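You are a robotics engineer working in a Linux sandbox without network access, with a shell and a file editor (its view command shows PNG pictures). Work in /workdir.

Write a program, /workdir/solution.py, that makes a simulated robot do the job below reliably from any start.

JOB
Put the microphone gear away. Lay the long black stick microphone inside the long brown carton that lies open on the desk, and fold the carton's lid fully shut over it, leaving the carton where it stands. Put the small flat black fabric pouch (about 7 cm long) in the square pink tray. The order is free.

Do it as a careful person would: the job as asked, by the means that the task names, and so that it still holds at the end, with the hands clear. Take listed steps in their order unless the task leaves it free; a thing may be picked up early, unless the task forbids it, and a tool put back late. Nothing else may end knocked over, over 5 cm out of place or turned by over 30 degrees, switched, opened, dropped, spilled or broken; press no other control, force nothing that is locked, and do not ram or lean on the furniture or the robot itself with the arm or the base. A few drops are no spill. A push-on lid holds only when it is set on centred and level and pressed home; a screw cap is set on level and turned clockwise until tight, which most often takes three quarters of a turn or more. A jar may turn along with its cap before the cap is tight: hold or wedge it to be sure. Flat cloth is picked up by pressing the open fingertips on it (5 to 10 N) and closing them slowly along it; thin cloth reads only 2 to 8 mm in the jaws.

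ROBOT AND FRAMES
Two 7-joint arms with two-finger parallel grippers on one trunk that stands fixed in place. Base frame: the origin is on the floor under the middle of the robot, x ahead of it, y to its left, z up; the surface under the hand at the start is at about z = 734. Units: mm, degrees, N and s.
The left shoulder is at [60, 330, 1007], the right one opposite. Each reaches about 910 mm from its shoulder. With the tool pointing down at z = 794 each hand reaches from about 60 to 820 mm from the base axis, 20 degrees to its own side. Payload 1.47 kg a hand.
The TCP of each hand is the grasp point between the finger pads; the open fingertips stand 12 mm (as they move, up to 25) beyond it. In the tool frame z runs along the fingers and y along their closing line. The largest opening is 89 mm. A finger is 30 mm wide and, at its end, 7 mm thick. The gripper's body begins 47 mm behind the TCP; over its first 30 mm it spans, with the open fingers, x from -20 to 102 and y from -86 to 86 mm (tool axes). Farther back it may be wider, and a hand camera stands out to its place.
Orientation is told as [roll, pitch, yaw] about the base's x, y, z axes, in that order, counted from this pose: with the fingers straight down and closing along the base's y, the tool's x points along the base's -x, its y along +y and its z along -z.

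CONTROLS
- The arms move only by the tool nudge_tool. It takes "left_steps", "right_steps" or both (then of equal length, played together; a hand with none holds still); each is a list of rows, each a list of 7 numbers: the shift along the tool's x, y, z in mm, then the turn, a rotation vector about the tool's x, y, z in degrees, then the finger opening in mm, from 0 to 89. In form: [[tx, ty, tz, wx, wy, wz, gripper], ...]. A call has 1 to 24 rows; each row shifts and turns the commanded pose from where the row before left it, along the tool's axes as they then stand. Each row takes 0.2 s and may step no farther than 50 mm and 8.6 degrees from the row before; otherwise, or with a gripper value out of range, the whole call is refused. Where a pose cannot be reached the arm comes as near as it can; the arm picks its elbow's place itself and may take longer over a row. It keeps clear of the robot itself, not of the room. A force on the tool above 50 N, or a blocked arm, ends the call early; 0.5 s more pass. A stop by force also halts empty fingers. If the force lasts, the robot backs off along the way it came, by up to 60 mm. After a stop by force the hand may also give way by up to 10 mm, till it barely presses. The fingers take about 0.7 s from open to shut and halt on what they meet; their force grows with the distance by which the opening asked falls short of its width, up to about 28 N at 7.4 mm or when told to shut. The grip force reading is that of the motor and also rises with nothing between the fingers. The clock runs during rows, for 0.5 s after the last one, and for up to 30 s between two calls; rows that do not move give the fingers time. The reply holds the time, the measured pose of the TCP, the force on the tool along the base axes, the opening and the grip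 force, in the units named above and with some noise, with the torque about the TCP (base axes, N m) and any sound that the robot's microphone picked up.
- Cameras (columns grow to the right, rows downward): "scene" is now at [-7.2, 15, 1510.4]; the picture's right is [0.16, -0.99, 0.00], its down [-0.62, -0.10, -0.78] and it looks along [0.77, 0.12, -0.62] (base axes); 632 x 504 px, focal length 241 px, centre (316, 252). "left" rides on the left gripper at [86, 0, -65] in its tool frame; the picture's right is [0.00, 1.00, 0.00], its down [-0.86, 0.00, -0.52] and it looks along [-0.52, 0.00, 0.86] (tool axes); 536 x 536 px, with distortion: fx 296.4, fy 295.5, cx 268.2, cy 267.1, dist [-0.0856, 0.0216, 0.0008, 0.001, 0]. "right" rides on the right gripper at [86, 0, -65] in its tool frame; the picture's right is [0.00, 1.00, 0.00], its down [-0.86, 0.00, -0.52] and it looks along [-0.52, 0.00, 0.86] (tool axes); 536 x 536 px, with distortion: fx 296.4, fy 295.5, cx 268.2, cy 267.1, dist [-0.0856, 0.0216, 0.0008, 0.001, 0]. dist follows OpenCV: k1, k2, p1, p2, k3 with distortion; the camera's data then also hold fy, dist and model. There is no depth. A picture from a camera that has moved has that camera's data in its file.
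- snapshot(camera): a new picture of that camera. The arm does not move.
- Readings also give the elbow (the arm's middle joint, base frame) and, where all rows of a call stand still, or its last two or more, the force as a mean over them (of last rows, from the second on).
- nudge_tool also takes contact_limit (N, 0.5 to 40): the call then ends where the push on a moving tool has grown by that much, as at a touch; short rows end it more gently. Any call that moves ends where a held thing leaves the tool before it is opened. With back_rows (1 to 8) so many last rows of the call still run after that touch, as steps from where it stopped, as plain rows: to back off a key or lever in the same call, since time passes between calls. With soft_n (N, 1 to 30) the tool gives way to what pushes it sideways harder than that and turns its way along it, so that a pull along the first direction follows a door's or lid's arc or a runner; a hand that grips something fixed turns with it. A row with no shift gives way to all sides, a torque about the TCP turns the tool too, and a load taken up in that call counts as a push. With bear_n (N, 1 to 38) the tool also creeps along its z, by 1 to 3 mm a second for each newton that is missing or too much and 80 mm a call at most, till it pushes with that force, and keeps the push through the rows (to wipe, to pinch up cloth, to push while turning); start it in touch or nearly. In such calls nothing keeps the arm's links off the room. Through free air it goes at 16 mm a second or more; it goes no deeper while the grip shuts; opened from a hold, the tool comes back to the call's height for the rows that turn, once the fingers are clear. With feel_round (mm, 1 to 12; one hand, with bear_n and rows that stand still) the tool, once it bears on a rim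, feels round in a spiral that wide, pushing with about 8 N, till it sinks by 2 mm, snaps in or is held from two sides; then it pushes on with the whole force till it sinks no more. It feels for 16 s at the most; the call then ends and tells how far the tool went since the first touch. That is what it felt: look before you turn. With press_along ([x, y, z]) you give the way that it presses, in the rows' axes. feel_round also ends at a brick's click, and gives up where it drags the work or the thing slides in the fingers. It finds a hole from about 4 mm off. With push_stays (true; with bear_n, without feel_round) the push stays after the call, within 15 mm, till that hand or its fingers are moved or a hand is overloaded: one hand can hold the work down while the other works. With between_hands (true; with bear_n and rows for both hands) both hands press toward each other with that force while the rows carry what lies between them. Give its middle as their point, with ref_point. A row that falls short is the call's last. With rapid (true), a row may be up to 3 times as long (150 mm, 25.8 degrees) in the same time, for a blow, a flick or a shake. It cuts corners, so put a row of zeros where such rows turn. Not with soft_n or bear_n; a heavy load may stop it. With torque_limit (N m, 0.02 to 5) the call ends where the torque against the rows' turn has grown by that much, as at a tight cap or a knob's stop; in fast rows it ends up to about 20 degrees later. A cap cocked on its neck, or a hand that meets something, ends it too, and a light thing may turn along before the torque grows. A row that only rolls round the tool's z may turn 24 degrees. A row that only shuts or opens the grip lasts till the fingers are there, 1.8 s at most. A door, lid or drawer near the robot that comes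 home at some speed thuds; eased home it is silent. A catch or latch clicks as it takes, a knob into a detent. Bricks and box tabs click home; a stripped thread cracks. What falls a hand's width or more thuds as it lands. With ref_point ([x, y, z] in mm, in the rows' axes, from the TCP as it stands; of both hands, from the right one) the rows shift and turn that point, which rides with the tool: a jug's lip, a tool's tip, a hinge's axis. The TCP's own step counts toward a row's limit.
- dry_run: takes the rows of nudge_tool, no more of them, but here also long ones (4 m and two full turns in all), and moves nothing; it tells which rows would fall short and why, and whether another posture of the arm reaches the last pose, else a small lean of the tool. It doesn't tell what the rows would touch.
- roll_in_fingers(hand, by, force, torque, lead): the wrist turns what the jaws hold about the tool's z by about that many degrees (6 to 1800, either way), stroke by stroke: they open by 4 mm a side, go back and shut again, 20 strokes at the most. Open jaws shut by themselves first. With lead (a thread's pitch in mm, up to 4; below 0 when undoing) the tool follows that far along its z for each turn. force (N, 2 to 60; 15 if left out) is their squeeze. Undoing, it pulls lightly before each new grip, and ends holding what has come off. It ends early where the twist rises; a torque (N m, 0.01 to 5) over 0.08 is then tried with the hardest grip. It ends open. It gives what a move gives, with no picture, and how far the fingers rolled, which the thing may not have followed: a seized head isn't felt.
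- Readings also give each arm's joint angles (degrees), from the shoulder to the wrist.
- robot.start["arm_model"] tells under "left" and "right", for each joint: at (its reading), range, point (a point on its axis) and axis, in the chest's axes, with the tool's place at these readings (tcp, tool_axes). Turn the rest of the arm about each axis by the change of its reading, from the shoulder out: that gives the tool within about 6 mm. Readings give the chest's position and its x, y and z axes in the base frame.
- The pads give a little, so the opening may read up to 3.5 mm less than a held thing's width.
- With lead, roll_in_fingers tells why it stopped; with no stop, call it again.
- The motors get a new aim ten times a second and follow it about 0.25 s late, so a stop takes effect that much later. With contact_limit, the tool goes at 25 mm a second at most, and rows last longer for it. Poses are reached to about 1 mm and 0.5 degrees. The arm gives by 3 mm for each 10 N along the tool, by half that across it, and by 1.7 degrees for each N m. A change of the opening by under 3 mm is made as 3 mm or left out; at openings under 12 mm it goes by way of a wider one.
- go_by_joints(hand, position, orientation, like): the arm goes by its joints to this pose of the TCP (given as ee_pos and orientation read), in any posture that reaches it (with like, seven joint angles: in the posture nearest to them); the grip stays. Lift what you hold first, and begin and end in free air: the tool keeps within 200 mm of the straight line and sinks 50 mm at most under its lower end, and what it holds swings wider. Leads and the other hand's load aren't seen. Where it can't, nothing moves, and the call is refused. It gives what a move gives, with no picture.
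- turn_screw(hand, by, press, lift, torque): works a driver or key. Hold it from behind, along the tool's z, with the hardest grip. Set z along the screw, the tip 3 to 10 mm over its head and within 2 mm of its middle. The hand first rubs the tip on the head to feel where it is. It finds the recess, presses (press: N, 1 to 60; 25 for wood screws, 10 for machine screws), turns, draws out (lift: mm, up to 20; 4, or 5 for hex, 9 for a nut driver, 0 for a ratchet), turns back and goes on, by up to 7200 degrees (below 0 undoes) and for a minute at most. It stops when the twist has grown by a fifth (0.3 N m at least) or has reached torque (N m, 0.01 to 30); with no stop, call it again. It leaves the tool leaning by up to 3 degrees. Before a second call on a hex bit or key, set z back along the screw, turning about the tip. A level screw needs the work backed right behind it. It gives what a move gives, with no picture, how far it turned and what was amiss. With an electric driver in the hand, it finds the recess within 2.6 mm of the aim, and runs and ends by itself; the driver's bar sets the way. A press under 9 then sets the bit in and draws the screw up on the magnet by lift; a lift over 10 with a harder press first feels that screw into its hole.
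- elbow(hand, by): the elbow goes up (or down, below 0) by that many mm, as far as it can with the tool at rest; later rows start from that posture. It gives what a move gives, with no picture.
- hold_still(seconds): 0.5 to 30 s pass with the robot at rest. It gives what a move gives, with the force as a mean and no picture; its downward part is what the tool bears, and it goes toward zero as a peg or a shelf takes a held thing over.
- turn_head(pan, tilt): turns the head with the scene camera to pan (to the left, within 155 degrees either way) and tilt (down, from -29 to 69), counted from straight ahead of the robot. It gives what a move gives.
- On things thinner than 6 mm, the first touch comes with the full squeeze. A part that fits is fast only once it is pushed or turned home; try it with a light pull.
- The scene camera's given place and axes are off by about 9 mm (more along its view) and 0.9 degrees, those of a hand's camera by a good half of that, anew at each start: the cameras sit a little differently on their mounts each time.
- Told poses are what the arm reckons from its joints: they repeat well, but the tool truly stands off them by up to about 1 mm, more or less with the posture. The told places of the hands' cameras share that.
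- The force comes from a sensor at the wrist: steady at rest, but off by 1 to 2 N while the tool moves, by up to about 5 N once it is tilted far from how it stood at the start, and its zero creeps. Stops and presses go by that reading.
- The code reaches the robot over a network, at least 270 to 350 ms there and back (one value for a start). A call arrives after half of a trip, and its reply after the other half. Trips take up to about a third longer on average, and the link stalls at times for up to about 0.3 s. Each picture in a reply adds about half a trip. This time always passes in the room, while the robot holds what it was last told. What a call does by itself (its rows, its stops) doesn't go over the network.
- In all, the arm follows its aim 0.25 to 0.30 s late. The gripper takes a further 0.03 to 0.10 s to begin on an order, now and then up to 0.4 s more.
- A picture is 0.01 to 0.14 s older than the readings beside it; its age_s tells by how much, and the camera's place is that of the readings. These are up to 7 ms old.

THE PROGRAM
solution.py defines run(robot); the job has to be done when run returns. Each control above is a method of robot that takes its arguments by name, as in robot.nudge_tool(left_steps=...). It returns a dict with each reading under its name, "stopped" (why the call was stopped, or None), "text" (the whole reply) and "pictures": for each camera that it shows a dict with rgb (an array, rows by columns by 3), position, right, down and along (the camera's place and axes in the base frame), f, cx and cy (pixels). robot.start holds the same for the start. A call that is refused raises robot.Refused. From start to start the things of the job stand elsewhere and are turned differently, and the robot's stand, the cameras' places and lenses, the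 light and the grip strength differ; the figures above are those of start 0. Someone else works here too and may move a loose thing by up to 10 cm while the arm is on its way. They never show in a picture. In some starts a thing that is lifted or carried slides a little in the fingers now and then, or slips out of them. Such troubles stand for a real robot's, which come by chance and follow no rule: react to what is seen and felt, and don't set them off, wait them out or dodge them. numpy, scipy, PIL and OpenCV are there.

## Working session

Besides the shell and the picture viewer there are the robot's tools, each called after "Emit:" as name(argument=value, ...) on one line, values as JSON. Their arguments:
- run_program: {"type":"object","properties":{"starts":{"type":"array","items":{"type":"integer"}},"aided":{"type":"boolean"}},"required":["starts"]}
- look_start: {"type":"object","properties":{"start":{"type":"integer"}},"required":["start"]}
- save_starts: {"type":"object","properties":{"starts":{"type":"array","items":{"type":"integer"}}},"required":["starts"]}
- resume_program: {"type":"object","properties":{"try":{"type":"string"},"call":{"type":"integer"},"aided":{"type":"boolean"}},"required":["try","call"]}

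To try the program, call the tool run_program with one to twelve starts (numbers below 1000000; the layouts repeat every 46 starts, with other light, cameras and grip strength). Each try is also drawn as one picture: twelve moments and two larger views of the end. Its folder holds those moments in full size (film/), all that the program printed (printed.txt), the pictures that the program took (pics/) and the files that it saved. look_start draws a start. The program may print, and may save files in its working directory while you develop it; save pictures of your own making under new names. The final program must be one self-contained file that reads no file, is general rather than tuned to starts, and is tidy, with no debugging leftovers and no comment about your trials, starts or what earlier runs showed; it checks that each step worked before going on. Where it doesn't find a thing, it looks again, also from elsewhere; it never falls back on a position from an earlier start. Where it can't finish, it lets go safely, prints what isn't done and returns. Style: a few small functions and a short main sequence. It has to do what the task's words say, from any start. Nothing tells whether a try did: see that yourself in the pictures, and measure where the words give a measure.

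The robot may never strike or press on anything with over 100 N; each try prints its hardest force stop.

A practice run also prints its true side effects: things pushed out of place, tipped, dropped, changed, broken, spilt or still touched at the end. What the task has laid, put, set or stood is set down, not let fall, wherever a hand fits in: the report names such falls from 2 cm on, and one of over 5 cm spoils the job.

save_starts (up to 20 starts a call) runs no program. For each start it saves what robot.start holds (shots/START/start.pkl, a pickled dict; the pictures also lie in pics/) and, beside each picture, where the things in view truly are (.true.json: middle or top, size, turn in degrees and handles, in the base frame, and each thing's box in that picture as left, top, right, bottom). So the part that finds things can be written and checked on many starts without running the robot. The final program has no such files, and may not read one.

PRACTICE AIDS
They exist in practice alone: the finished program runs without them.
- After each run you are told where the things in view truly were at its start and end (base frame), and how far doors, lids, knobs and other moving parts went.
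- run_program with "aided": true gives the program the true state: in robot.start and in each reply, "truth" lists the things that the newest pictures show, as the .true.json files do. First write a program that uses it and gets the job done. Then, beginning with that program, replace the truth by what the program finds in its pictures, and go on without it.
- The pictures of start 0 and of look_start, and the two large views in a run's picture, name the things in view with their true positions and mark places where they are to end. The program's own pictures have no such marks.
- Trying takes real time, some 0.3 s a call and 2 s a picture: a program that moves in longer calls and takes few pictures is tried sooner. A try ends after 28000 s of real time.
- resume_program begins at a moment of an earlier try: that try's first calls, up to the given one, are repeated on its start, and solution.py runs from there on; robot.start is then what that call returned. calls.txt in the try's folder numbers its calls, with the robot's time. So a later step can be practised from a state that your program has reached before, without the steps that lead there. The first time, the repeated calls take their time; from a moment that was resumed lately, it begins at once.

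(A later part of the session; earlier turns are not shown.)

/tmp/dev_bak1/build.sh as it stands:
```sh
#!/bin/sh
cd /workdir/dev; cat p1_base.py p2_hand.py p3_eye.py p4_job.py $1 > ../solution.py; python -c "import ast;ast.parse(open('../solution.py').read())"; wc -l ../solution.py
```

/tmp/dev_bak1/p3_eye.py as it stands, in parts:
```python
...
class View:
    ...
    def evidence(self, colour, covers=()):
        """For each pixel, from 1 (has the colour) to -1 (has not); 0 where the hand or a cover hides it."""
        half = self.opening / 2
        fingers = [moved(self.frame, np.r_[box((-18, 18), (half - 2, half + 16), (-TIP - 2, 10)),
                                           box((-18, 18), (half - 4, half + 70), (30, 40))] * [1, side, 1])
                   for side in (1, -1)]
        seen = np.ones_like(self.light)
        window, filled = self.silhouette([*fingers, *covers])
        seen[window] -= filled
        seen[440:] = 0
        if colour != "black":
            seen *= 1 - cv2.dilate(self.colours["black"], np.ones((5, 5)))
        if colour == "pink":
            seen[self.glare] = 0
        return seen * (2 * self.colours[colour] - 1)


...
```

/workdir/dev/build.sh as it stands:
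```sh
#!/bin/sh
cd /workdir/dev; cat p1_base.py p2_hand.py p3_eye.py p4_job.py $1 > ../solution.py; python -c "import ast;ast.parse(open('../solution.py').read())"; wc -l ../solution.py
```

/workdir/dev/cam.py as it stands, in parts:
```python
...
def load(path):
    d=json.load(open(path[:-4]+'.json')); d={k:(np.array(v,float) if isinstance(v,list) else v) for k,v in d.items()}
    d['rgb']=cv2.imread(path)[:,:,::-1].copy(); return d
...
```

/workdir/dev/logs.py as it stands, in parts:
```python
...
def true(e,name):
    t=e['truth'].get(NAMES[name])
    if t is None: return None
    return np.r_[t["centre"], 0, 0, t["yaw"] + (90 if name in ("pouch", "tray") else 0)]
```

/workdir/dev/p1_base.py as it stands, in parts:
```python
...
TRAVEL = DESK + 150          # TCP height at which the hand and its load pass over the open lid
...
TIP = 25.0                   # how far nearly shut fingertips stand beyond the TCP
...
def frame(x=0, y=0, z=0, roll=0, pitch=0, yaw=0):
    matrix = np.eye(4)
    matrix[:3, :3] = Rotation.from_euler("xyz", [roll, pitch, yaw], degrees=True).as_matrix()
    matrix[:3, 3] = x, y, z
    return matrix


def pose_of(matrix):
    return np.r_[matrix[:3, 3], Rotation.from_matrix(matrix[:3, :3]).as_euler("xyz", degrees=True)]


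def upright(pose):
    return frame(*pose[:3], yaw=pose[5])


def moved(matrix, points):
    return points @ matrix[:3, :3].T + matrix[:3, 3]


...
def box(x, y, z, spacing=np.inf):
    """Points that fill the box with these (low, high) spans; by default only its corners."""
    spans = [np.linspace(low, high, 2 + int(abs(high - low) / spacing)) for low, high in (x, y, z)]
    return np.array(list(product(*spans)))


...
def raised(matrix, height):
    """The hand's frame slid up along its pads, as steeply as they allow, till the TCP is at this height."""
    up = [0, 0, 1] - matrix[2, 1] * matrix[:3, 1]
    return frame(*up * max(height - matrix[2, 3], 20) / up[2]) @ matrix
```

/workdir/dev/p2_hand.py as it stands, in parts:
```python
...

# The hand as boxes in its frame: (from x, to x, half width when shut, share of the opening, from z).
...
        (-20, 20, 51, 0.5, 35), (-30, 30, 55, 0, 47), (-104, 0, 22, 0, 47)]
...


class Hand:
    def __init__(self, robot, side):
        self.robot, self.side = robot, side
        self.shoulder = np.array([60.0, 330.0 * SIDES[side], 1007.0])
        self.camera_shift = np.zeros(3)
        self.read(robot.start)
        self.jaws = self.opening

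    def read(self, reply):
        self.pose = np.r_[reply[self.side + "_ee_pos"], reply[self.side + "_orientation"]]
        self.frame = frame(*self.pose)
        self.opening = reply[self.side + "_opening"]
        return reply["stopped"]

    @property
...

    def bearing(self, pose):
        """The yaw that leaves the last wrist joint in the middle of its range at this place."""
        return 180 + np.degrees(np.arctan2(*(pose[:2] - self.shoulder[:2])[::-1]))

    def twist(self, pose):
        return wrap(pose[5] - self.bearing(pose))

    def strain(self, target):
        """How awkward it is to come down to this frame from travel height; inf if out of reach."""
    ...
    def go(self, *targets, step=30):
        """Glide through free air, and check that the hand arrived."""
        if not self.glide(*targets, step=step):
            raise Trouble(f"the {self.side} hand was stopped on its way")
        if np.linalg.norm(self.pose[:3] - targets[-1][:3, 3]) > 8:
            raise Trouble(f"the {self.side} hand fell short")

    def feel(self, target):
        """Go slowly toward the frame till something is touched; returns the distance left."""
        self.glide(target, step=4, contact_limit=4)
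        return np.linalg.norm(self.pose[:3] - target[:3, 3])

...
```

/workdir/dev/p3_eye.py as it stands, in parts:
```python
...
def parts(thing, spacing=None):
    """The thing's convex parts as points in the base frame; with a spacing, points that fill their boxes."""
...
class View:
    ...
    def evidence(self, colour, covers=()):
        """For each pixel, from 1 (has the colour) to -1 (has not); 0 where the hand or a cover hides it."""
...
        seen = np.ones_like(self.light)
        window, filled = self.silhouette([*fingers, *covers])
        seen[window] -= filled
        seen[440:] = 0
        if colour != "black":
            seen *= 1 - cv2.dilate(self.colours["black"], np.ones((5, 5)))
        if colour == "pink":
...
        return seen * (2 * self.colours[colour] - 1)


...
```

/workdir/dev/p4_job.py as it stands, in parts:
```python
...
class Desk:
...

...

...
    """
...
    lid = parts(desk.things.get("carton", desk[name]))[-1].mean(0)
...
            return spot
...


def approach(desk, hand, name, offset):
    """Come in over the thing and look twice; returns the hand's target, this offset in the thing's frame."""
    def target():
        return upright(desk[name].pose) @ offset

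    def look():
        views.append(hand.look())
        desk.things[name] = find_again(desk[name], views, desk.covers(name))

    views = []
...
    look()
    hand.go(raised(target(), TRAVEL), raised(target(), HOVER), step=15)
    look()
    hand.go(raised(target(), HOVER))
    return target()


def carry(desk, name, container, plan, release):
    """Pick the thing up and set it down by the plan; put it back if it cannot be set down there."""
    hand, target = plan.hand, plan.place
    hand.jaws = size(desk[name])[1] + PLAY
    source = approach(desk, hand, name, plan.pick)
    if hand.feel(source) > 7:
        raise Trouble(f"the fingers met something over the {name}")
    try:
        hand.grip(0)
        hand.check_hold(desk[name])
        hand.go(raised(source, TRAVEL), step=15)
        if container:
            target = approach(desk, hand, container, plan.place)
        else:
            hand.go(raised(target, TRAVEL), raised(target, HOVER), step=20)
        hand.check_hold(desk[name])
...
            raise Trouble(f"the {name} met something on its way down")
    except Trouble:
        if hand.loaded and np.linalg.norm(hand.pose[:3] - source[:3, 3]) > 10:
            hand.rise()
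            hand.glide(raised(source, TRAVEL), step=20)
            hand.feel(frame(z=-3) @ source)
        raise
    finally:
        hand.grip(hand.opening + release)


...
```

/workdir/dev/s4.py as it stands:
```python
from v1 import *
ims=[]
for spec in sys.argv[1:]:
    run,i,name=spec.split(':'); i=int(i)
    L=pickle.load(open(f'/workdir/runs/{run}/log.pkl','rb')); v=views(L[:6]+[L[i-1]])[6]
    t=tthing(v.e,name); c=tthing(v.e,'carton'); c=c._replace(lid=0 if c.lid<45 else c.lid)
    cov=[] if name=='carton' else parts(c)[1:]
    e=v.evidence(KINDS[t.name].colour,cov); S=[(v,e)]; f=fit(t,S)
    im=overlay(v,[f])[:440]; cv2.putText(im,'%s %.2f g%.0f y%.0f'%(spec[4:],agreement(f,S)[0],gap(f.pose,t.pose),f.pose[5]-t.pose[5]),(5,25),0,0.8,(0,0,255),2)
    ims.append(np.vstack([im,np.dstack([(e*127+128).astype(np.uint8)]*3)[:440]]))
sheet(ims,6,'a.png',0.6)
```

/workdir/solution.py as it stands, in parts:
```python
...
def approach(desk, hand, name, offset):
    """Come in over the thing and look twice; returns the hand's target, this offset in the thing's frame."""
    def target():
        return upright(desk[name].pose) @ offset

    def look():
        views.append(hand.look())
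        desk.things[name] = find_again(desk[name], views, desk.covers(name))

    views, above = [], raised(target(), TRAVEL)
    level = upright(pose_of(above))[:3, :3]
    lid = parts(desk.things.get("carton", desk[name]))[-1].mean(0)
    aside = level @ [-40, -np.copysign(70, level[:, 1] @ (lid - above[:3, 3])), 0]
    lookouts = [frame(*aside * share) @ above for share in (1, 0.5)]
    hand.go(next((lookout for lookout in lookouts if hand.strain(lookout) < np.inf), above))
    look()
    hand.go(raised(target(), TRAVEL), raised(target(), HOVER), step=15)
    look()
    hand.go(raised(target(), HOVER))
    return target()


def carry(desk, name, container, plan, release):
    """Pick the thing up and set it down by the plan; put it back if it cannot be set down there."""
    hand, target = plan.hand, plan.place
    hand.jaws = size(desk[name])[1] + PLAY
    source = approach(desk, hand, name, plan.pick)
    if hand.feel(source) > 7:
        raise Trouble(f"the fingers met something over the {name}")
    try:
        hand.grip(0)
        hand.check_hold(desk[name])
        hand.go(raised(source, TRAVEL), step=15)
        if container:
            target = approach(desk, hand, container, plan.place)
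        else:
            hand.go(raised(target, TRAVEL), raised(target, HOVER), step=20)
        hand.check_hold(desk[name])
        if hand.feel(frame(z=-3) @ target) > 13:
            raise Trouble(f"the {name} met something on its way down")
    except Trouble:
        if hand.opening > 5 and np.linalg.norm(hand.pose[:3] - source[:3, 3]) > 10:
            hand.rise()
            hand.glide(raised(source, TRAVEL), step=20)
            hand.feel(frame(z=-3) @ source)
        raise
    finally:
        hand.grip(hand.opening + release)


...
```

```bash
cd /workdir/dev; cp -r /workdir/dev /tmp/dev_bak1 2>/dev/null; python - <<'E'
import re
def sub(f,a,b):
    s=open(f).read(); assert s.count(a)==1,(f,a,s.count(a)); open(f,'w').write(s.replace(a,b))
# hand shape goes to the hand section, and serves the mask too
sub('p4_job.py','''# The hand as boxes in its frame: (from x, to x, half width when shut, share of the opening, from z).
HAND = [(-15, 15, 7, 0.5, -25), (-15, 15, 13, 0.5, -15), (-15, 15, 32, 0.5, 15),
        (-20, 20, 51, 0.5, 35), (-30, 30, 55, 0, 47), (-104, 0, 22, 0, 47)]
''','')
sub('p2_hand.py','''class Hand:
''','''# The hand as boxes in its frame: (from x, to x, half width when shut, share of the opening, from z).
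HAND = [(-15, 15, 7, 0.5, -TIP), (-15, 15, 13, 0.5, -15), (-15, 15, 32, 0.5, 15),
        (-20, 20, 51, 0.5, 35), (-30, 30, 55, 0, 47), (-104, 0, 22, 0, 47)]
CAMERA = np.array([-86.0, 0, 65])


class Hand:
''')
sub('p2_hand.py','''    def bearing(self, pose):''','''    @property
    def loaded(self):
        return self.opening > self.jaws + 5

    def bearing(self, pose):''')
sub('p3_eye.py','''        half = self.opening / 2
        fingers = [moved(self.frame, np.r_[box((-18, 18), (half - 2, half + 16), (-TIP - 2, 10)),
                                           box((-18, 18), (half - 4, half + 70), (30, 40))] * [1, side, 1])
                   for side in (1, -1)]
''','''        fingers = [moved(self.frame, box((back - 1, front + 1), np.add((-1, half + 2), self.opening / 2) * side,
                                         (low - 1, 45))) for back, front, half, _, low in HAND[:4] for side in (1, -1)]
''')
sub('p3_eye.py','''            seen[self.glare] = 0
''','''            seen[self.glare] *= self.colours["pink"][self.glare] > 0.5
''')
sub('p4_job.py','''def approach(desk, hand, name, offset):''','''def lookout(desk, hand, name, above):
    """The frame moved so that the camera sees the thing beside the fingers, if possible from before the lid.

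    A load stays over the desk.
    """
    centre, camera = desk[name].pose[:3], moved(above, CAMERA)
    lid = parts(desk.things.get("carton", desk[name]))[-1].mean(0)
    for slant in np.sign(above[:3, 1] @ (lid - above[:3, 3])) * np.array([0.33, -0.4, 0.15, -0.15]):
        ray = above[:3, :3] @ [0.48, slant, -0.88]
        spot = frame(*(centre - camera - ray * (centre[2] - camera[2]) / ray[2])) @ above
        if hand.strain(spot) < np.inf and (spot[0, 3] > desk.edge + 40 or not hand.loaded):
            return spot
    return above


def approach(desk, hand, name, offset):''')
sub('p4_job.py','''    views, above = [], raised(target(), TRAVEL)
    level = upright(pose_of(above))[:3, :3]
    lid = parts(desk.things.get("carton", desk[name]))[-1].mean(0)
    aside = level @ [-40, -np.copysign(70, level[:, 1] @ (lid - above[:3, 3])), 0]
    lookouts = [frame(*aside * share) @ above for share in (1, 0.5)]
    hand.go(next((lookout for lookout in lookouts if hand.strain(lookout) < np.inf), above))
''','''    views = []
    hand.go(lookout(desk, hand, name, raised(target(), TRAVEL)))
''')
sub('p4_job.py','if hand.feel(frame(z=-3) @ target) > 13:','if hand.feel(frame(z=-3) @ target) > 25:')
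sub('p4_job.py','if hand.opening > 5 and np.linalg','if hand.loaded and np.linalg')
E
python s4.py 010_start1:15:carton 010_start1:20:pouch 010_start1:42:tray 010_start10:15:carton 010_start10:29:carton 010_start33:23:tray
```

```text
(no output)
```

View /workdir/dev/a.png

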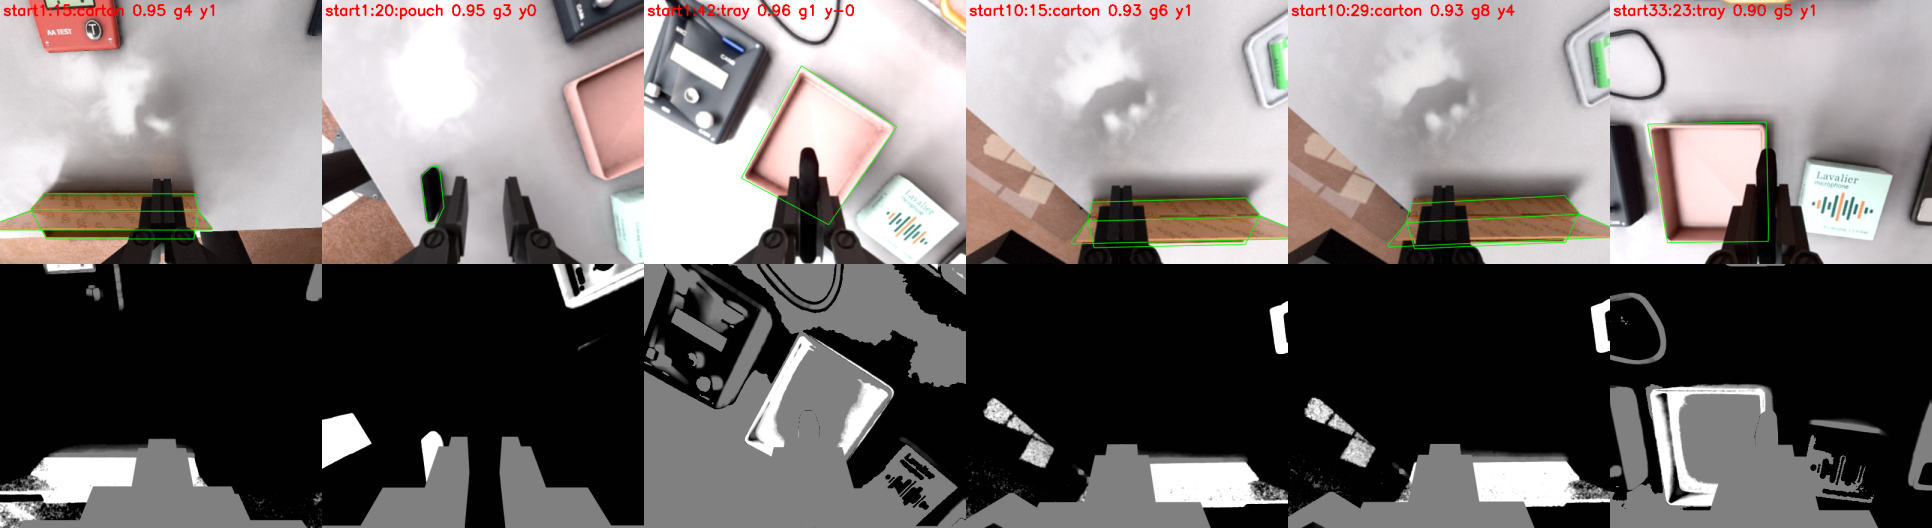

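```bash
cd /workdir/dev; python - <<'E'
import pickle,glob,json,numpy as np
seen={}
for f in sorted(glob.glob('../shots/*/pics/*.true.json')):
    d=json.load(open(f)); d=d if isinstance(d,list) else d.get('things',d)
    for t in d:
        if 'centre' in t and 'size' in t and t['centre'][2]+t['size'][2]/2-734>55: seen[(t['name'],int(f.split('/')[2]))]=(t['centre'],t['size'])
for k,v in sorted(seen.items()):
    if k[0] not in('rubber stamp','desk microphone plug'): print(k,v)
print([ (k[1],v[0][:2]) for k,v in sorted(seen.items()) if k[0]=='rubber stamp'])
print([ (k[1],v) for k,v in sorted(seen.items()) if k[0]=='desk microphone plug'][:4])
E
```

```text
('label printer', 1) ([820.0, -551.0, 799.0], [130.0, 170.0, 130.0])
('label printer', 19) ([770.0, -551.0, 799.0], [130.0, 170.0, 130.0])
[(1, [620.0, -370.0]), (2, [570.0, -420.0]), (3, [620.0, -470.0]), (6, [570.0, -370.0]), (7, [520.0, -420.0]), (11, [620.0, -370.0]), (13, [520.0, -370.0]), (14, [620.0, -420.0]), (15, [520.0, -370.0]), (19, [570.0, -370.0]), (22, [520.0, -470.0]), (23, [520.0, -370.0]), (24, [620.0, -420.0]), (25, [570.0, -370.0]), (27, [570.0, -470.0]), (30, [520.0, -420.0]), (31, [620.0, -420.0]), (32, [570.0, -470.0]), (36, [520.0, -370.0]), (37, [620.0, -420.0]), (41, [620.0, -370.0]), (44, [570.0, -420.0]), (45, [570.0, -420.0]), (48, [570.0, -420.0]), (49, [620.0, -470.0])]
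[(6, ([806.0, 70.0, 771.0], [11.0, 11.0, 40.0])), (7, ([756.0, 20.0, 771.0], [11.0, 11.0, 40.0])), (13, ([756.0, 70.0, 771.0], [11.0, 11.0, 40.0])), (16, ([756.0, 20.0, 771.0], [11.0, 11.0, 40.0]))]
```

```bash
cd /workdir/dev; ./build.sh dbg.py; cat > rep.py <<'E'
import sys,glob,re
for d in sorted(glob.glob('/workdir/runs/%s_*'%sys.argv[1]),key=lambda d:int(d.split('start')[1])):
    try: L=open(d+'/out.txt').read().splitlines()
    except Exception: print(d,'no out'); continue
    ag=[l for l in L if l.startswith('  again')]
    fe=[l.split()[2] for l in L if l.startswith('  feel')]
    print(d.split('/')[-1],'surveys',sum(l.startswith('SURVEY') for l in L),'min overlap',min([float(l.split()[-1]) for l in ag] or [0]),'feel',' '.join(fe))
    for l in L:
        if l.startswith('TROUBLE') or 'stopped' in l and 'changed by as much' not in l: print('    ',l[:170])
E
```

```text
696 ../solution.py
```

Emit:
run_program(starts=[1,10,5,33,9,12,18,19,24,25,28,30], aided=true)

```text
start 1: the program ran to its end; ended at 207 s after 99 calls; force stops 0; side effects: none; picture: runs/011_start1/film.png
truly, at the start (base frame, mm): shotgun microphone middle [640.0, -137.0, 748.0], turned -80.0 degrees; brown microphone carton middle [512.0, 319.0, 752.0], turned -93.0 degrees; black microphone pouch middle [515.0, -111.0, 754.0], turned 158.0 degrees; pink tray top [800.0, -120.0, 737.0], turned -90.0 degrees; brown microphone carton lid middle [562.0, 316.0, 802.0], turned to 120.0 degrees (shut 0.0, open 170.0); ink pad middle [590.0, -550.0, 742.0], turned -90.0 degrees; label printer power button middle [730.0, -578.0, 817.0], slid to -0.0 (shut 0.0, open 2.0); rubber stamp middle [620.0, -370.0, 773.0], turned -80.0 degrees; label printer middle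 [820.0, -551.0, 799.0], turned -95.0 degrees; stapler arm middle [811.0, -410.0, 775.0], turned to -0.0 degrees (shut 0.0, open 9.0); stapler middle [810.0, -410.0, 750.0], turned -5.0 degrees; right unit top drawer middle [718.0, -470.0, 602.0], slid to 0.0 (shut 0.0, open 420.0)
truly, at the end (base frame, mm): brown microphone carton middle [510.0, 319.0, 752.0], turned -93.0 degrees; black microphone pouch middle [785.0, -120.0, 758.0], turned 120.0 degrees; pink tray top [801.0, -120.0, 737.0], turned -90.0 degrees; brown microphone carton lid middle [510.0, 319.0, 771.0], turned to -0.0 degrees (shut 0.0, open 170.0); ink pad middle [590.0, -550.0, 742.0], turned -90.0 degrees; rubber stamp middle [620.0, -370.0, 773.0], turned -80.0 degrees
truly, parts that move: brown microphone carton lid turns from 0 (shut) to 170 (open) degrees: 120 at the start, -0 to 120.2 on the way, -0 at the end; label printer power button slides from 0 (shut) to 2 (open) mm: -0 at the start, -0 to -0 on the way, -0 at the end; stapler arm turns from 0 (shut) to 9 (open) degrees: -0 at the start, -0 to -0 on the way, -0 at the end; right unit top drawer slides from 0 (shut) to 420 (open) mm: 0 at the start, 0 to 0 on the way, 0 at the end; recorder power switch slides from 0 (shut) to 12 (open) mm: 0 at the start, 0 to 0 on the way, 0 at the end; tester key slides from 0 (shut) to 2 (open) mm: -0 at the start, -0 to -0 on the way, -0 at the end; gain dial turns from 0 (shut) to 240 (open) degrees: 120 at the start, 120 to 120 on the way, 120 at the end; record key slides from 0 (shut) to 2 (open) mm: -0 at the start, -0 to -0 on the way, -0 at the end
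Done.

start 10: the program ran to its end; ended at 205 s after 98 calls; force stops 0; side effects: none; picture: runs/011_start10/film.png
truly, at the start (base frame, mm): shotgun microphone middle [586.0, 1.0, 748.0], turned 31.0 degrees; brown microphone carton middle [498.0, 364.0, 752.0], turned -34.0 degrees; black microphone pouch middle [432.0, 46.0, 754.0], turned 57.0 degrees; pink tray top [750.0, -170.0, 737.0], turned -90.0 degrees; brown microphone carton lid middle [526.0, 405.0, 802.0], turned to 120.0 degrees (shut 0.0, open 170.0); recorder power switch middle [720.0, 22.0, 768.0], slid to 0.0 (shut 0.0, open 12.0); gain dial middle [722.0, -44.0, 775.0], turned to 120.0 degrees (shut 0.0, open 240.0); rechargeable battery middle [697.0, 500.0, 745.0], turned -94.0 degrees; record key middle [736.0, -16.0, 766.0], slid to -0.0 (shut 0.0, open 2.0); rechargeable battery middle [735.0, 500.0, 745.0], turned -90.0 degrees; battery dish middle [735.0, 500.0, 740.0], turned -90.0 degrees; tester key middle [708.0, 253.0, 754.0], slid to -0.0 (shut 0.0, open 2.0); voice recorder middle [760.0, -10.0, 749.0], turned -90.0 degrees; battery charger switch middle [780.0, 406.0, 758.0], slid to 0.0 (shut 0.0, open 12.0); battery tester middle [735.0, 270.0, 748.0], turned -90.0 degrees; rechargeable battery middle [773.0, 500.0, 745.0], turned -86.0 degrees
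truly, at the end (base frame, mm): brown microphone carton middle [499.0, 366.0, 752.0], turned -35.0 degrees; black microphone pouch middle [736.0, -170.0, 758.0], turned 90.0 degrees; pink tray top [750.0, -170.0, 737.0], turned -90.0 degrees; brown microphone carton lid middle [499.0, 366.0, 771.0], turned to -0.0 degrees (shut 0.0, open 170.0); rubber stamp middle [570.0, -420.0, 773.0], turned -80.0 degrees; ink pad middle [540.0, -600.0, 742.0], turned -90.0 degrees
truly, parts that move: brown microphone carton lid turns from 0 (shut) to 170 (open) degrees: 120 at the start, -0 to 120.2 on the way, -0 at the end; recorder power switch slides from 0 (shut) to 12 (open) mm: 0 at the start, 0 to 0 on the way, 0 at the end; gain dial turns from 0 (shut) to 240 (open) degrees: 120 at the start, 120 to 120 on the way, 120 at the end; record key slides from 0 (shut) to 2 (open) mm: -0 at the start, -0 to -0 on the way, -0 at the end; tester key slides from 0 (shut) to 2 (open) mm: -0 at the start, -0 to -0 on the way, -0 at the end; battery charger switch slides from 0 (shut) to 12 (open) mm: 0 at the start, 0 to 0 on the way, 0 at the end; spare microphone box lid turns from 0 (shut) to 170 (open) degrees: -0 at the start, -0 to -0 on the way, -0 at the end; stapler arm turns from 0 (shut) to 9 (open) degrees: -0 at the start, -0 to -0 on the way, -0 at the end
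Done.

start 5: the program ran to its end; ended at 246 s after 122 calls; force stops 0; side effects: none; picture: runs/011_start5/film.png
truly, at the start (base frame, mm): shotgun microphone middle [457.0, -280.0, 748.0], turned 35.0 degrees; brown microphone carton middle [510.0, 216.0, 752.0], turned 0.0 degrees; black microphone pouch middle [465.0, -159.0, 754.0], turned -10.0 degrees; pink tray top [750.0, -220.0, 737.0], turned -90.0 degrees; brown microphone carton lid middle [510.0, 266.0, 802.0], turned to 120.0 degrees (shut 0.0, open 170.0); gain dial middle [722.0, -94.0, 775.0], turned to 120.0 degrees (shut 0.0, open 240.0); tester key middle [708.0, 203.0, 754.0], slid to -0.0 (shut 0.0, open 2.0); recorder power switch middle [720.0, -28.0, 768.0], slid to 0.0 (shut 0.0, open 12.0); record key middle [736.0, -66.0, 766.0], slid to -0.0 (shut 0.0, open 2.0)
truly, at the end (base frame, mm): brown microphone carton middle [509.0, 215.0, 752.0], turned 1.0 degrees; black microphone pouch middle [735.0, -222.0, 758.0], turned -90.0 degrees; pink tray top [751.0, -220.0, 737.0], turned -90.0 degrees; brown microphone carton lid middle [509.0, 215.0, 771.0], turned to -0.0 degrees (shut 0.0, open 170.0); rubber stamp middle [589.0, -481.0, 773.0], turned -62.0 degrees; ink pad middle [540.0, -650.0, 742.0], turned -90.0 degrees
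truly, parts that move: brown microphone carton lid turns from 0 (shut) to 170 (open) degrees: 120 at the start, -0 to 120.1 on the way, -0 at the end; gain dial turns from 0 (shut) to 240 (open) degrees: 120 at the start, 120 to 120 on the way, 120 at the end; tester key slides from 0 (shut) to 2 (open) mm: -0 at the start, -0 to -0 on the way, -0 at the end; recorder power switch slides from 0 (shut) to 12 (open) mm: 0 at the start, 0 to 0 on the way, 0 at the end; record key slides from 0 (shut) to 2 (open) mm: -0 at the start, -0 to -0 on the way, -0 at the end; battery charger switch slides from 0 (shut) to 12 (open) mm: 0 at the start, 0 to 0 on the way, 0 at the end; spare microphone box lid turns from 0 (shut) to 170 (open) degrees: -0 at the start, -0 to -0 on the way, -0 at the end; stapler arm turns from 0 (shut) to 9 (open) degrees: -0 at the start, -0 to -0 on the way, -0 at the end
Setback: the right hand was stopped on its way
Done.

start 33: the program ran to its end; ended at 213 s after 99 calls; force stops 0; side effects: none; picture: runs/011_start33/film.png
truly, at the start (base frame, mm): shotgun microphone middle [470.0, -330.0, 748.0], turned -52.0 degrees; brown microphone carton middle [510.0, 256.0, 752.0], turned 100.0 degrees; black microphone pouch middle [418.0, 30.0, 754.0], turned -147.0 degrees; pink tray top [750.0, -220.0, 737.0], turned -90.0 degrees; brown microphone carton lid middle [461.0, 247.0, 802.0], turned to 120.0 degrees (shut 0.0, open 170.0); tester key middle [708.0, 203.0, 754.0], slid to -0.0 (shut 0.0, open 2.0); rechargeable battery middle [697.0, 450.0, 745.0], turned -94.0 degrees; battery tester middle [735.0, 220.0, 748.0], turned -90.0 degrees; rechargeable battery middle [735.0, 450.0, 745.0], turned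 -90.0 degrees; battery dish middle [735.0, 450.0, 740.0], turned -90.0 degrees; battery charger switch middle [780.0, 356.0, 758.0], slid to 0.0 (shut 0.0, open 12.0); rechargeable battery middle [773.0, 450.0, 745.0], turned -86.0 degrees; battery charger middle [820.0, 350.0, 749.0], turned -90.0 degrees; gain dial middle [722.0, -94.0, 775.0], turned to 120.0 degrees (shut 0.0, open 240.0)
truly, at the end (base frame, mm): brown microphone carton middle [512.0, 256.0, 752.0], turned 100.0 degrees; black microphone pouch middle [736.0, -221.0, 758.0], turned 90.0 degrees; pink tray top [751.0, -220.0, 737.0], turned -90.0 degrees; brown microphone carton lid middle [512.0, 256.0, 771.0], turned to -0.0 degrees (shut 0.0, open 170.0); rubber stamp middle [570.0, -470.0, 773.0], turned -80.0 degrees; ink pad middle [540.0, -650.0, 742.0], turned -90.0 degrees
truly, parts that move: brown microphone carton lid turns from 0 (shut) to 170 (open) degrees: 120 at the start, -0 to 120.5 on the way, -0 at the end; tester key slides from 0 (shut) to 2 (open) mm: -0 at the start, -0 to -0 on the way, -0 at the end; battery charger switch slides from 0 (shut) to 12 (open) mm: 0 at the start, 0 to 0 on the way, 0 at the end; gain dial turns from 0 (shut) to 240 (open) degrees: 120 at the start, 120 to 120 on the way, 120 at the end; recorder power switch slides from 0 (shut) to 12 (open) mm: 0 at the start, 0 to 0 on the way, 0 at the end; record key slides from 0 (shut) to 2 (open) mm: -0 at the start, -0 to -0 on the way, -0 at the end; spare microphone box lid turns from 0 (shut) to 170 (open) degrees: -0 at the start, -0 to -0 on the way, -0 at the end; stapler arm turns from 0 (shut) to 9 (open) degrees: -0 at the start, -0 to -0 on the way, -0 at the end
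Done.

start 9: the program ran to its end; ended at 397 s after 195 calls; force stops 0; side effects: none; picture: runs/011_start9/film.png
truly, at the start (base frame, mm): shotgun microphone middle [569.0, 5.0, 748.0], turned 72.0 degrees; brown microphone carton middle [527.0, 268.0, 752.0], turned -127.0 degrees; black microphone pouch middle [445.0, 54.0, 754.0], turned 122.0 degrees; pink tray top [750.0, -220.0, 737.0], turned -90.0 degrees; brown microphone carton lid middle [567.0, 238.0, 802.0], turned to 120.0 degrees (shut 0.0, open 170.0); rechargeable battery middle [697.0, 450.0, 745.0], turned -94.0 degrees; rechargeable battery middle [735.0, 450.0, 745.0], turned -90.0 degrees; battery dish middle [735.0, 450.0, 740.0], turned -90.0 degrees
truly, at the end (base frame, mm): brown microphone carton middle [513.0, 278.0, 752.0], turned -133.0 degrees; black microphone pouch middle [736.0, -221.0, 758.0], turned 91.0 degrees; pink tray top [751.0, -220.0, 737.0], turned -90.0 degrees; brown microphone carton lid middle [513.0, 278.0, 771.0], turned to -0.0 degrees (shut 0.0, open 170.0); rubber stamp middle [570.0, -470.0, 773.0], turned -80.0 degrees; ink pad middle [540.0, -650.0, 742.0], turned -90.0 degrees
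truly, parts that move: brown microphone carton lid turns from 0 (shut) to 170 (open) degrees: 120 at the start, -0 to 124.3 on the way, -0 at the end; tester key slides from 0 (shut) to 2 (open) mm: -0 at the start, -0 to -0 on the way, -0 at the end; recorder power switch slides from 0 (shut) to 12 (open) mm: 0 at the start, 0 to 0 on the way, 0 at the end; battery charger switch slides from 0 (shut) to 12 (open) mm: 0 at the start, 0 to 0 on the way, 0 at the end; record key slides from 0 (shut) to 2 (open) mm: -0 at the start, -0 to -0 on the way, -0 at the end; gain dial turns from 0 (shut) to 240 (open) degrees: 120 at the start, 120 to 120 on the way, 120 at the end; spare microphone box lid turns from 0 (shut) to 170 (open) degrees: -0 at the start, -0 to -0 on the way, -0 at the end; stapler arm turns from 0 (shut) to 9 (open) degrees: -0 at the start, -0 to -0 on the way, -0 at the end
Setback: the left hand was stopped on its way
Setback: the left hand was stopped on its way
Setback: the left hand was stopped on its way
Setback: the left hand was stopped on its way
Done.

start 12: the program ran to its end; ended at 205 s after 98 calls; force stops 0; side effects: none; picture: runs/011_start12/film.png
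truly, at the start (base frame, mm): shotgun microphone middle [413.0, -183.0, 748.0], turned 77.0 degrees; brown microphone carton middle [488.0, 188.0, 752.0], turned -23.0 degrees; black microphone pouch middle [399.0, -19.0, 754.0], turned -79.0 degrees; pink tray top [700.0, -220.0, 737.0], turned -90.0 degrees; brown microphone carton lid middle [508.0, 234.0, 802.0], turned to 120.0 degrees (shut 0.0, open 170.0); tester key middle [658.0, 203.0, 754.0], slid to -0.0 (shut 0.0, open 2.0); gain dial middle [672.0, -94.0, 775.0], turned to 120.0 degrees (shut 0.0, open 240.0); recorder power switch middle [670.0, -28.0, 768.0], slid to 0.0 (shut 0.0, open 12.0); battery tester middle [685.0, 220.0, 748.0], turned -90.0 degrees; record key middle [686.0, -66.0, 766.0], slid to -0.0 (shut 0.0, open 2.0)
truly, at the end (base frame, mm): brown microphone carton middle [488.0, 188.0, 752.0], turned -23.0 degrees; black microphone pouch middle [685.0, -221.0, 758.0], turned -90.0 degrees; pink tray top [700.0, -220.0, 737.0], turned -90.0 degrees; brown microphone carton lid middle [488.0, 188.0, 771.0], turned to -0.0 degrees (shut 0.0, open 170.0); rubber stamp middle [520.0, -470.0, 773.0], turned -80.0 degrees; ink pad middle [490.0, -650.0, 742.0], turned -90.0 degrees; rechargeable battery middle [647.0, 450.0, 745.0], turned -94.0 degrees
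truly, parts that move: brown microphone carton lid turns from 0 (shut) to 170 (open) degrees: 120 at the start, -0 to 120.1 on the way, -0 at the end; tester key slides from 0 (shut) to 2 (open) mm: -0 at the start, -0 to -0 on the way, -0 at the end; gain dial turns from 0 (shut) to 240 (open) degrees: 120 at the start, 120 to 120 on the way, 120 at the end; recorder power switch slides from 0 (shut) to 12 (open) mm: 0 at the start, 0 to 0 on the way, 0 at the end; record key slides from 0 (shut) to 2 (open) mm: -0 at the start, -0 to -0 on the way, -0 at the end; battery charger switch slides from 0 (shut) to 12 (open) mm: 0 at the start, 0 to 0 on the way, 0 at the end; spare microphone box lid turns from 0 (shut) to 170 (open) degrees: -0 at the start, -0 to -0 on the way, -0 at the end; microphone head turns from 0 (shut) to 60 (open) degrees: 0 at the start, 0 to 0 on the way, 0 at the end
Done.

start 18: the program ran to its end; ended at 211 s after 98 calls; force stops 0; side effects: none; picture: runs/011_start18/film.png
truly, at the start (base frame, mm): shotgun microphone middle [491.0, -318.0, 748.0], turned -51.0 degrees; brown microphone carton middle [433.0, 136.0, 752.0], turned -89.0 degrees; black microphone pouch middle [613.0, -171.0, 754.0], turned 175.0 degrees; pink tray top [750.0, -220.0, 737.0], turned -90.0 degrees; brown microphone carton lid middle [483.0, 137.0, 802.0], turned to 120.0 degrees (shut 0.0, open 170.0); gain dial middle [722.0, -94.0, 775.0], turned to 120.0 degrees (shut 0.0, open 240.0); recorder power switch middle [720.0, -28.0, 768.0], slid to 0.0 (shut 0.0, open 12.0); record key middle [736.0, -66.0, 766.0], slid to -0.0 (shut 0.0, open 2.0)
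truly, at the end (base frame, mm): brown microphone carton middle [432.0, 136.0, 752.0], turned -89.0 degrees; black microphone pouch middle [738.0, -221.0, 758.0], turned 91.0 degrees; pink tray top [750.0, -220.0, 737.0], turned -90.0 degrees; brown microphone carton lid middle [432.0, 136.0, 771.0], turned to -0.0 degrees (shut 0.0, open 170.0); rubber stamp middle [570.0, -470.0, 773.0], turned -80.0 degrees; ink pad middle [540.0, -650.0, 742.0], turned -90.0 degrees
truly, parts that move: brown microphone carton lid turns from 0 (shut) to 170 (open) degrees: 120 at the start, -0 to 120.1 on the way, -0 at the end; gain dial turns from 0 (shut) to 240 (open) degrees: 120 at the start, 120 to 120 on the way, 120 at the end; recorder power switch slides from 0 (shut) to 12 (open) mm: 0 at the start, 0 to 0 on the way, 0 at the end; record key slides from 0 (shut) to 2 (open) mm: -0 at the start, -0 to -0 on the way, -0 at the end; tester key slides from 0 (shut) to 2 (open) mm: -0 at the start, -0 to -0 on the way, -0 at the end; battery charger switch slides from 0 (shut) to 12 (open) mm: 0 at the start, 0 to 0 on the way, 0 at the end; spare microphone box lid turns from 0 (shut) to 170 (open) degrees: -0 at the start, -0 to -0 on the way, -0 at the end; stapler arm turns from 0 (shut) to 9 (open) degrees: -0 at the start, -0 to -0 on the way, -0 at the end
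Done.

start 19: the program ran to its end; ended at 444 s after 251 calls; force stops 0; side effects: shotgun mic on the floor; shotgun mic was dropped, not set down; picture: runs/011_start19/film.png
truly, at the start (base frame, mm): shotgun microphone middle [416.0, -200.0, 748.0], turned -96.0 degrees; brown microphone carton middle [450.0, 82.0, 752.0], turned -94.0 degrees; black microphone pouch middle [574.0, -35.0, 754.0], turned 93.0 degrees; pink tray top [750.0, -120.0, 737.0], turned -90.0 degrees; brown microphone carton lid middle [500.0, 78.0, 802.0], turned to 120.0 degrees (shut 0.0, open 170.0); rubber stamp middle [570.0, -370.0, 773.0], turned -80.0 degrees; spare microphone box lid middle [730.0, -280.0, 763.0], turned to -0.0 degrees (shut 0.0, open 170.0); spare lavalier microphone box middle [730.0, -280.0, 748.0], turned -98.0 degrees; stapler arm middle [761.0, -410.0, 775.0], turned to -0.0 degrees (shut 0.0, open 9.0); pink tray middle [750.0, -120.0, 749.0], turned -90.0 degrees; stapler middle [760.0, -410.0, 750.0], turned -5.0 degrees; label printer power button middle [680.0, -578.0, 817.0], slid to -0.0 (shut 0.0, open 2.0); ink pad middle [540.0, -550.0, 742.0], turned -90.0 degrees; gain dial middle [722.0, 6.0, 775.0], turned to 120.0 degrees (shut 0.0, open 240.0); label printer middle [770.0, -551.0, 799.0], turned -95.0 degrees; tester key middle [708.0, 303.0, 754.0], slid to -0.0 (shut 0.0, open 2.0)
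truly, at the end (base frame, mm): shotgun microphone middle [345.0, -161.0, 15.0], turned -132.0 degrees; brown microphone carton middle [450.0, 82.0, 752.0], turned -94.0 degrees; black microphone pouch middle [738.0, -120.0, 758.0], turned 120.0 degrees; pink tray top [750.0, -120.0, 737.0], turned -90.0 degrees; brown microphone carton lid middle [501.0, 78.0, 801.0], turned to 122.5 degrees (shut 0.0, open 170.0); ink pad middle [540.0, -550.0, 742.0], turned -90.0 degrees; rubber stamp middle [570.0, -370.0, 773.0], turned -80.0 degrees
truly, parts that move: brown microphone carton lid turns from 0 (shut) to 170 (open) degrees: 120 at the start, 120 to 122.5 on the way, 122.5 at the end; spare microphone box lid turns from 0 (shut) to 170 (open) degrees: -0 at the start, -0 to -0 on the way, -0 at the end; stapler arm turns from 0 (shut) to 9 (open) degrees: -0 at the start, -0 to -0 on the way, -0 at the end; label printer power button slides from 0 (shut) to 2 (open) mm: -0 at the start, -0 to -0 on the way, -0 at the end; gain dial turns from 0 (shut) to 240 (open) degrees: 120 at the start, 120 to 120 on the way, 120 at the end; tester key slides from 0 (shut) to 2 (open) mm: -0 at the start, -0 to -0 on the way, -0 at the end; recorder power switch slides from 0 (shut) to 12 (open) mm: 0 at the start, 0 to 0 on the way, 0 at the end; record key slides from 0 (shut) to 2 (open) mm: -0 at the start, -0 to -0 on the way, -0 at the end
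Setback: the left hand was stopped on its way
Setback: the microphone is not to be seen
Setback: the microphone is not to be seen
Setback: the microphone is not to be seen
Setback: the microphone is not to be seen
Setback: the microphone is not to be seen
Setback: the microphone is not to be seen
Setback: the microphone is not to be seen
Setback: the microphone is not to be seen
Setback: the microphone is not to be seen
Setback: the microphone is not to be seen
Setback: the microphone is not to be seen
Setback: the microphone is not to be seen
Setback: the microphone is not to be seen
Not done: the microphone is not in the carton; Not done: the lid is not shut

start 24: the program ran to its end; ended at 328 s after 160 calls; force stops 0; side effects: none; picture: runs/011_start24/film.png
truly, at the start (base frame, mm): shotgun microphone middle [548.0, -229.0, 748.0], turned 166.0 degrees; brown microphone carton middle [604.0, 45.0, 752.0], turned -4.0 degrees; black microphone pouch middle [543.0, -80.0, 754.0], turned 81.0 degrees; pink tray top [800.0, -170.0, 737.0], turned -90.0 degrees; brown microphone carton lid middle [607.0, 95.0, 802.0], turned to 120.0 degrees (shut 0.0, open 170.0); rubber stamp middle [620.0, -420.0, 773.0], turned -80.0 degrees
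truly, at the end (base frame, mm): brown microphone carton middle [604.0, 46.0, 752.0], turned -4.0 degrees; black microphone pouch middle [786.0, -171.0, 758.0], turned 90.0 degrees; pink tray top [800.0, -170.0, 737.0], turned -90.0 degrees; brown microphone carton lid middle [604.0, 46.0, 771.0], turned to -0.0 degrees (shut 0.0, open 170.0); ink pad middle [590.0, -600.0, 742.0], turned -90.0 degrees; rubber stamp middle [620.0, -420.0, 773.0], turned -80.0 degrees
truly, parts that move: brown microphone carton lid turns from 0 (shut) to 170 (open) degrees: 120 at the start, -0 to 121.5 on the way, -0 at the end; tester key slides from 0 (shut) to 2 (open) mm: -0 at the start, -0 to -0 on the way, -0 at the end; recorder power switch slides from 0 (shut) to 12 (open) mm: 0 at the start, 0 to 0 on the way, 0 at the end; record key slides from 0 (shut) to 2 (open) mm: -0 at the start, -0 to -0 on the way, -0 at the end; gain dial turns from 0 (shut) to 240 (open) degrees: 120 at the start, 120 to 120 on the way, 120 at the end; battery charger switch slides from 0 (shut) to 12 (open) mm: 0 at the start, 0 to 0 on the way, 0 at the end; spare microphone box lid turns from 0 (shut) to 170 (open) degrees: -0 at the start, -0 to -0 on the way, -0 at the end; stapler arm turns from 0 (shut) to 9 (open) degrees: -0 at the start, -0 to -0 on the way, -0 at the end
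Setback: the right hand was stopped on its way
Setback: the lid is in the way
Setback: the right hand was stopped on its way
Done.

start 25: the program ran to its end; ended at 202 s after 98 calls; force stops 0; side effects: none; picture: runs/011_start25/film.png
truly, at the start (base frame, mm): shotgun microphone middle [554.0, -137.0, 748.0], turned -39.0 degrees; brown microphone carton middle [531.0, 312.0, 752.0], turned -17.0 degrees; black microphone pouch middle [642.0, 149.0, 754.0], turned -43.0 degrees; pink tray top [750.0, -120.0, 737.0], turned -90.0 degrees; brown microphone carton lid middle [546.0, 360.0, 802.0], turned to 120.0 degrees (shut 0.0, open 170.0); tester key middle [708.0, 303.0, 754.0], slid to -0.0 (shut 0.0, open 2.0); rechargeable battery middle [697.0, 550.0, 745.0], turned -94.0 degrees; battery tester middle [735.0, 320.0, 748.0], turned -90.0 degrees; rechargeable battery middle [735.0, 550.0, 745.0], turned -90.0 degrees; battery charger switch middle [780.0, 456.0, 758.0], slid to 0.0 (shut 0.0, open 12.0); battery dish middle [735.0, 550.0, 740.0], turned -90.0 degrees; gain dial middle [722.0, 6.0, 775.0], turned to 120.0 degrees (shut 0.0, open 240.0); rechargeable battery middle [773.0, 550.0, 745.0], turned -86.0 degrees; record key middle [736.0, 34.0, 766.0], slid to -0.0 (shut 0.0, open 2.0); recorder power switch middle [720.0, 72.0, 768.0], slid to 0.0 (shut 0.0, open 12.0); rubber stamp middle [570.0, -370.0, 773.0], turned -80.0 degrees
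truly, at the end (base frame, mm): brown microphone carton middle [531.0, 312.0, 752.0], turned -17.0 degrees; black microphone pouch middle [736.0, -121.0, 758.0], turned -59.0 degrees; pink tray top [750.0, -120.0, 737.0], turned -90.0 degrees; brown microphone carton lid middle [531.0, 312.0, 771.0], turned to -0.0 degrees (shut 0.0, open 170.0); ink pad middle [540.0, -550.0, 742.0], turned -90.0 degrees; rubber stamp middle [570.0, -370.0, 773.0], turned -80.0 degrees
truly, parts that move: brown microphone carton lid turns from 0 (shut) to 170 (open) degrees: 120 at the start, -0 to 122 on the way, -0 at the end; tester key slides from 0 (shut) to 2 (open) mm: -0 at the start, -0 to -0 on the way, -0 at the end; battery charger switch slides from 0 (shut) to 12 (open) mm: 0 at the start, 0 to 0 on the way, 0 at the end; gain dial turns from 0 (shut) to 240 (open) degrees: 120 at the start, 120 to 120 on the way, 120 at the end; record key slides from 0 (shut) to 2 (open) mm: -0 at the start, -0 to -0 on the way, -0 at the end; recorder power switch slides from 0 (shut) to 12 (open) mm: 0 at the start, 0 to 0 on the way, 0 at the end; spare microphone box lid turns from 0 (shut) to 170 (open) degrees: -0 at the start, -0 to -0 on the way, -0 at the end; stapler arm turns from 0 (shut) to 9 (open) degrees: -0 at the start, -0 to -0 on the way, -0 at the end
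Done.

start 28: the program ran to its end; ended at 257 s after 123 calls; force stops 0; side effects: none; picture: runs/011_start28/film.png
truly, at the start (base frame, mm): shotgun microphone middle [557.0, -95.0, 748.0], turned 61.0 degrees; brown microphone carton middle [524.0, 386.0, 752.0], turned -113.0 degrees; black microphone pouch middle [609.0, 85.0, 754.0], turned 60.0 degrees; pink tray top [750.0, -120.0, 737.0], turned -90.0 degrees; brown microphone carton lid middle [570.0, 366.0, 802.0], turned to 120.0 degrees (shut 0.0, open 170.0); gain dial middle [722.0, 6.0, 775.0], turned to 120.0 degrees (shut 0.0, open 240.0); recorder power switch middle [720.0, 72.0, 768.0], slid to 0.0 (shut 0.0, open 12.0); record key middle [736.0, 34.0, 766.0], slid to -0.0 (shut 0.0, open 2.0); tester key middle [708.0, 303.0, 754.0], slid to -0.0 (shut 0.0, open 2.0); pink tray middle [750.0, -120.0, 749.0], turned -90.0 degrees; voice recorder middle [760.0, 40.0, 749.0], turned -90.0 degrees; rechargeable battery middle [697.0, 550.0, 745.0], turned -94.0 degrees; battery tester middle [735.0, 320.0, 748.0], turned -90.0 degrees; rechargeable battery middle [735.0, 550.0, 745.0], turned -90.0 degrees; desk microphone plug middle [806.0, 70.0, 771.0], turned -90.0 degrees; battery charger switch middle [780.0, 456.0, 758.0], slid to 0.0 (shut 0.0, open 12.0)
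truly, at the end (base frame, mm): brown microphone carton middle [525.0, 386.0, 752.0], turned -113.0 degrees; black microphone pouch middle [739.0, -123.0, 758.0], turned 120.0 degrees; pink tray top [753.0, -122.0, 737.0], turned -91.0 degrees; brown microphone carton lid middle [525.0, 386.0, 771.0], turned to -0.0 degrees (shut 0.0, open 170.0); ink pad middle [540.0, -550.0, 742.0], turned -90.0 degrees; rubber stamp middle [570.0, -370.0, 773.0], turned -80.0 degrees
truly, parts that move: brown microphone carton lid turns from 0 (shut) to 170 (open) degrees: 120 at the start, -0 to 120.2 on the way, -0 at the end; gain dial turns from 0 (shut) to 240 (open) degrees: 120 at the start, 120 to 120 on the way, 120 at the end; recorder power switch slides from 0 (shut) to 12 (open) mm: 0 at the start, 0 to 0 on the way, 0 at the end; record key slides from 0 (shut) to 2 (open) mm: -0 at the start, -0 to -0 on the way, -0 at the end; tester key slides from 0 (shut) to 2 (open) mm: -0 at the start, -0 to -0 on the way, -0 at the end; battery charger switch slides from 0 (shut) to 12 (open) mm: 0 at the start, 0 to 0 on the way, 0 at the end; spare microphone box lid turns from 0 (shut) to 170 (open) degrees: -0 at the start, -0 to -0 on the way, -0 at the end; stapler arm turns from 0 (shut) to 9 (open) degrees: -0 at the start, -0 to -0 on the way, -0 at the end
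Setback: the left hand was stopped on its way
Done.

start 30: the program ran to its end; ended at 209 s after 99 calls; force stops 0; side effects: none; picture: runs/011_start30/film.png
truly, at the start (base frame, mm): shotgun microphone middle [496.0, -181.0, 748.0], turned 113.0 degrees; brown microphone carton middle [387.0, 55.0, 752.0], turned 86.0 degrees; black microphone pouch middle [562.0, 18.0, 754.0], turned -38.0 degrees; pink tray top [700.0, -170.0, 737.0], turned -90.0 degrees; brown microphone carton lid middle [337.0, 59.0, 802.0], turned to 120.0 degrees (shut 0.0, open 170.0); rubber stamp middle [520.0, -420.0, 773.0], turned -80.0 degrees; gain dial middle [672.0, -44.0, 775.0], turned to 120.0 degrees (shut 0.0, open 240.0); spare microphone box lid middle [680.0, -330.0, 763.0], turned to -0.0 degrees (shut 0.0, open 170.0); pink tray middle [700.0, -170.0, 749.0], turned -90.0 degrees; spare lavalier microphone box middle [680.0, -330.0, 748.0], turned -98.0 degrees; recorder power switch middle [670.0, 22.0, 768.0], slid to 0.0 (shut 0.0, open 12.0); record key middle [686.0, -16.0, 766.0], slid to -0.0 (shut 0.0, open 2.0); tester key middle [658.0, 253.0, 754.0], slid to -0.0 (shut 0.0, open 2.0)
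truly, at the end (base frame, mm): brown microphone carton middle [387.0, 55.0, 752.0], turned 86.0 degrees; black microphone pouch middle [685.0, -171.0, 758.0], turned -90.0 degrees; pink tray top [700.0, -170.0, 737.0], turned -90.0 degrees; brown microphone carton lid middle [387.0, 55.0, 771.0], turned to -0.0 degrees (shut 0.0, open 170.0); rubber stamp middle [520.0, -420.0, 773.0], turned -80.0 degrees; ink pad middle [490.0, -600.0, 742.0], turned -90.0 degrees
truly, parts that move: brown microphone carton lid turns from 0 (shut) to 170 (open) degrees: 120 at the start, -0 to 120.1 on the way, -0 at the end; gain dial turns from 0 (shut) to 240 (open) degrees: 120 at the start, 120 to 120 on the way, 120 at the end; spare microphone box lid turns from 0 (shut) to 170 (open) degrees: -0 at the start, -0 to -0 on the way, -0 at the end; recorder power switch slides from 0 (shut) to 12 (open) mm: 0 at the start, 0 to 0 on the way, 0 at the end; record key slides from 0 (shut) to 2 (open) mm: -0 at the start, -0 to -0 on the way, -0 at the end; tester key slides from 0 (shut) to 2 (open) mm: -0 at the start, -0 to -0 on the way, -0 at the end; stapler arm turns from 0 (shut) to 9 (open) degrees: -0 at the start, -0 to -0 on the way, -0 at the end; microphone head turns from 0 (shut) to 60 (open) degrees: 0 at the start, 0 to 0 on the way, 0 at the end
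Done.
```

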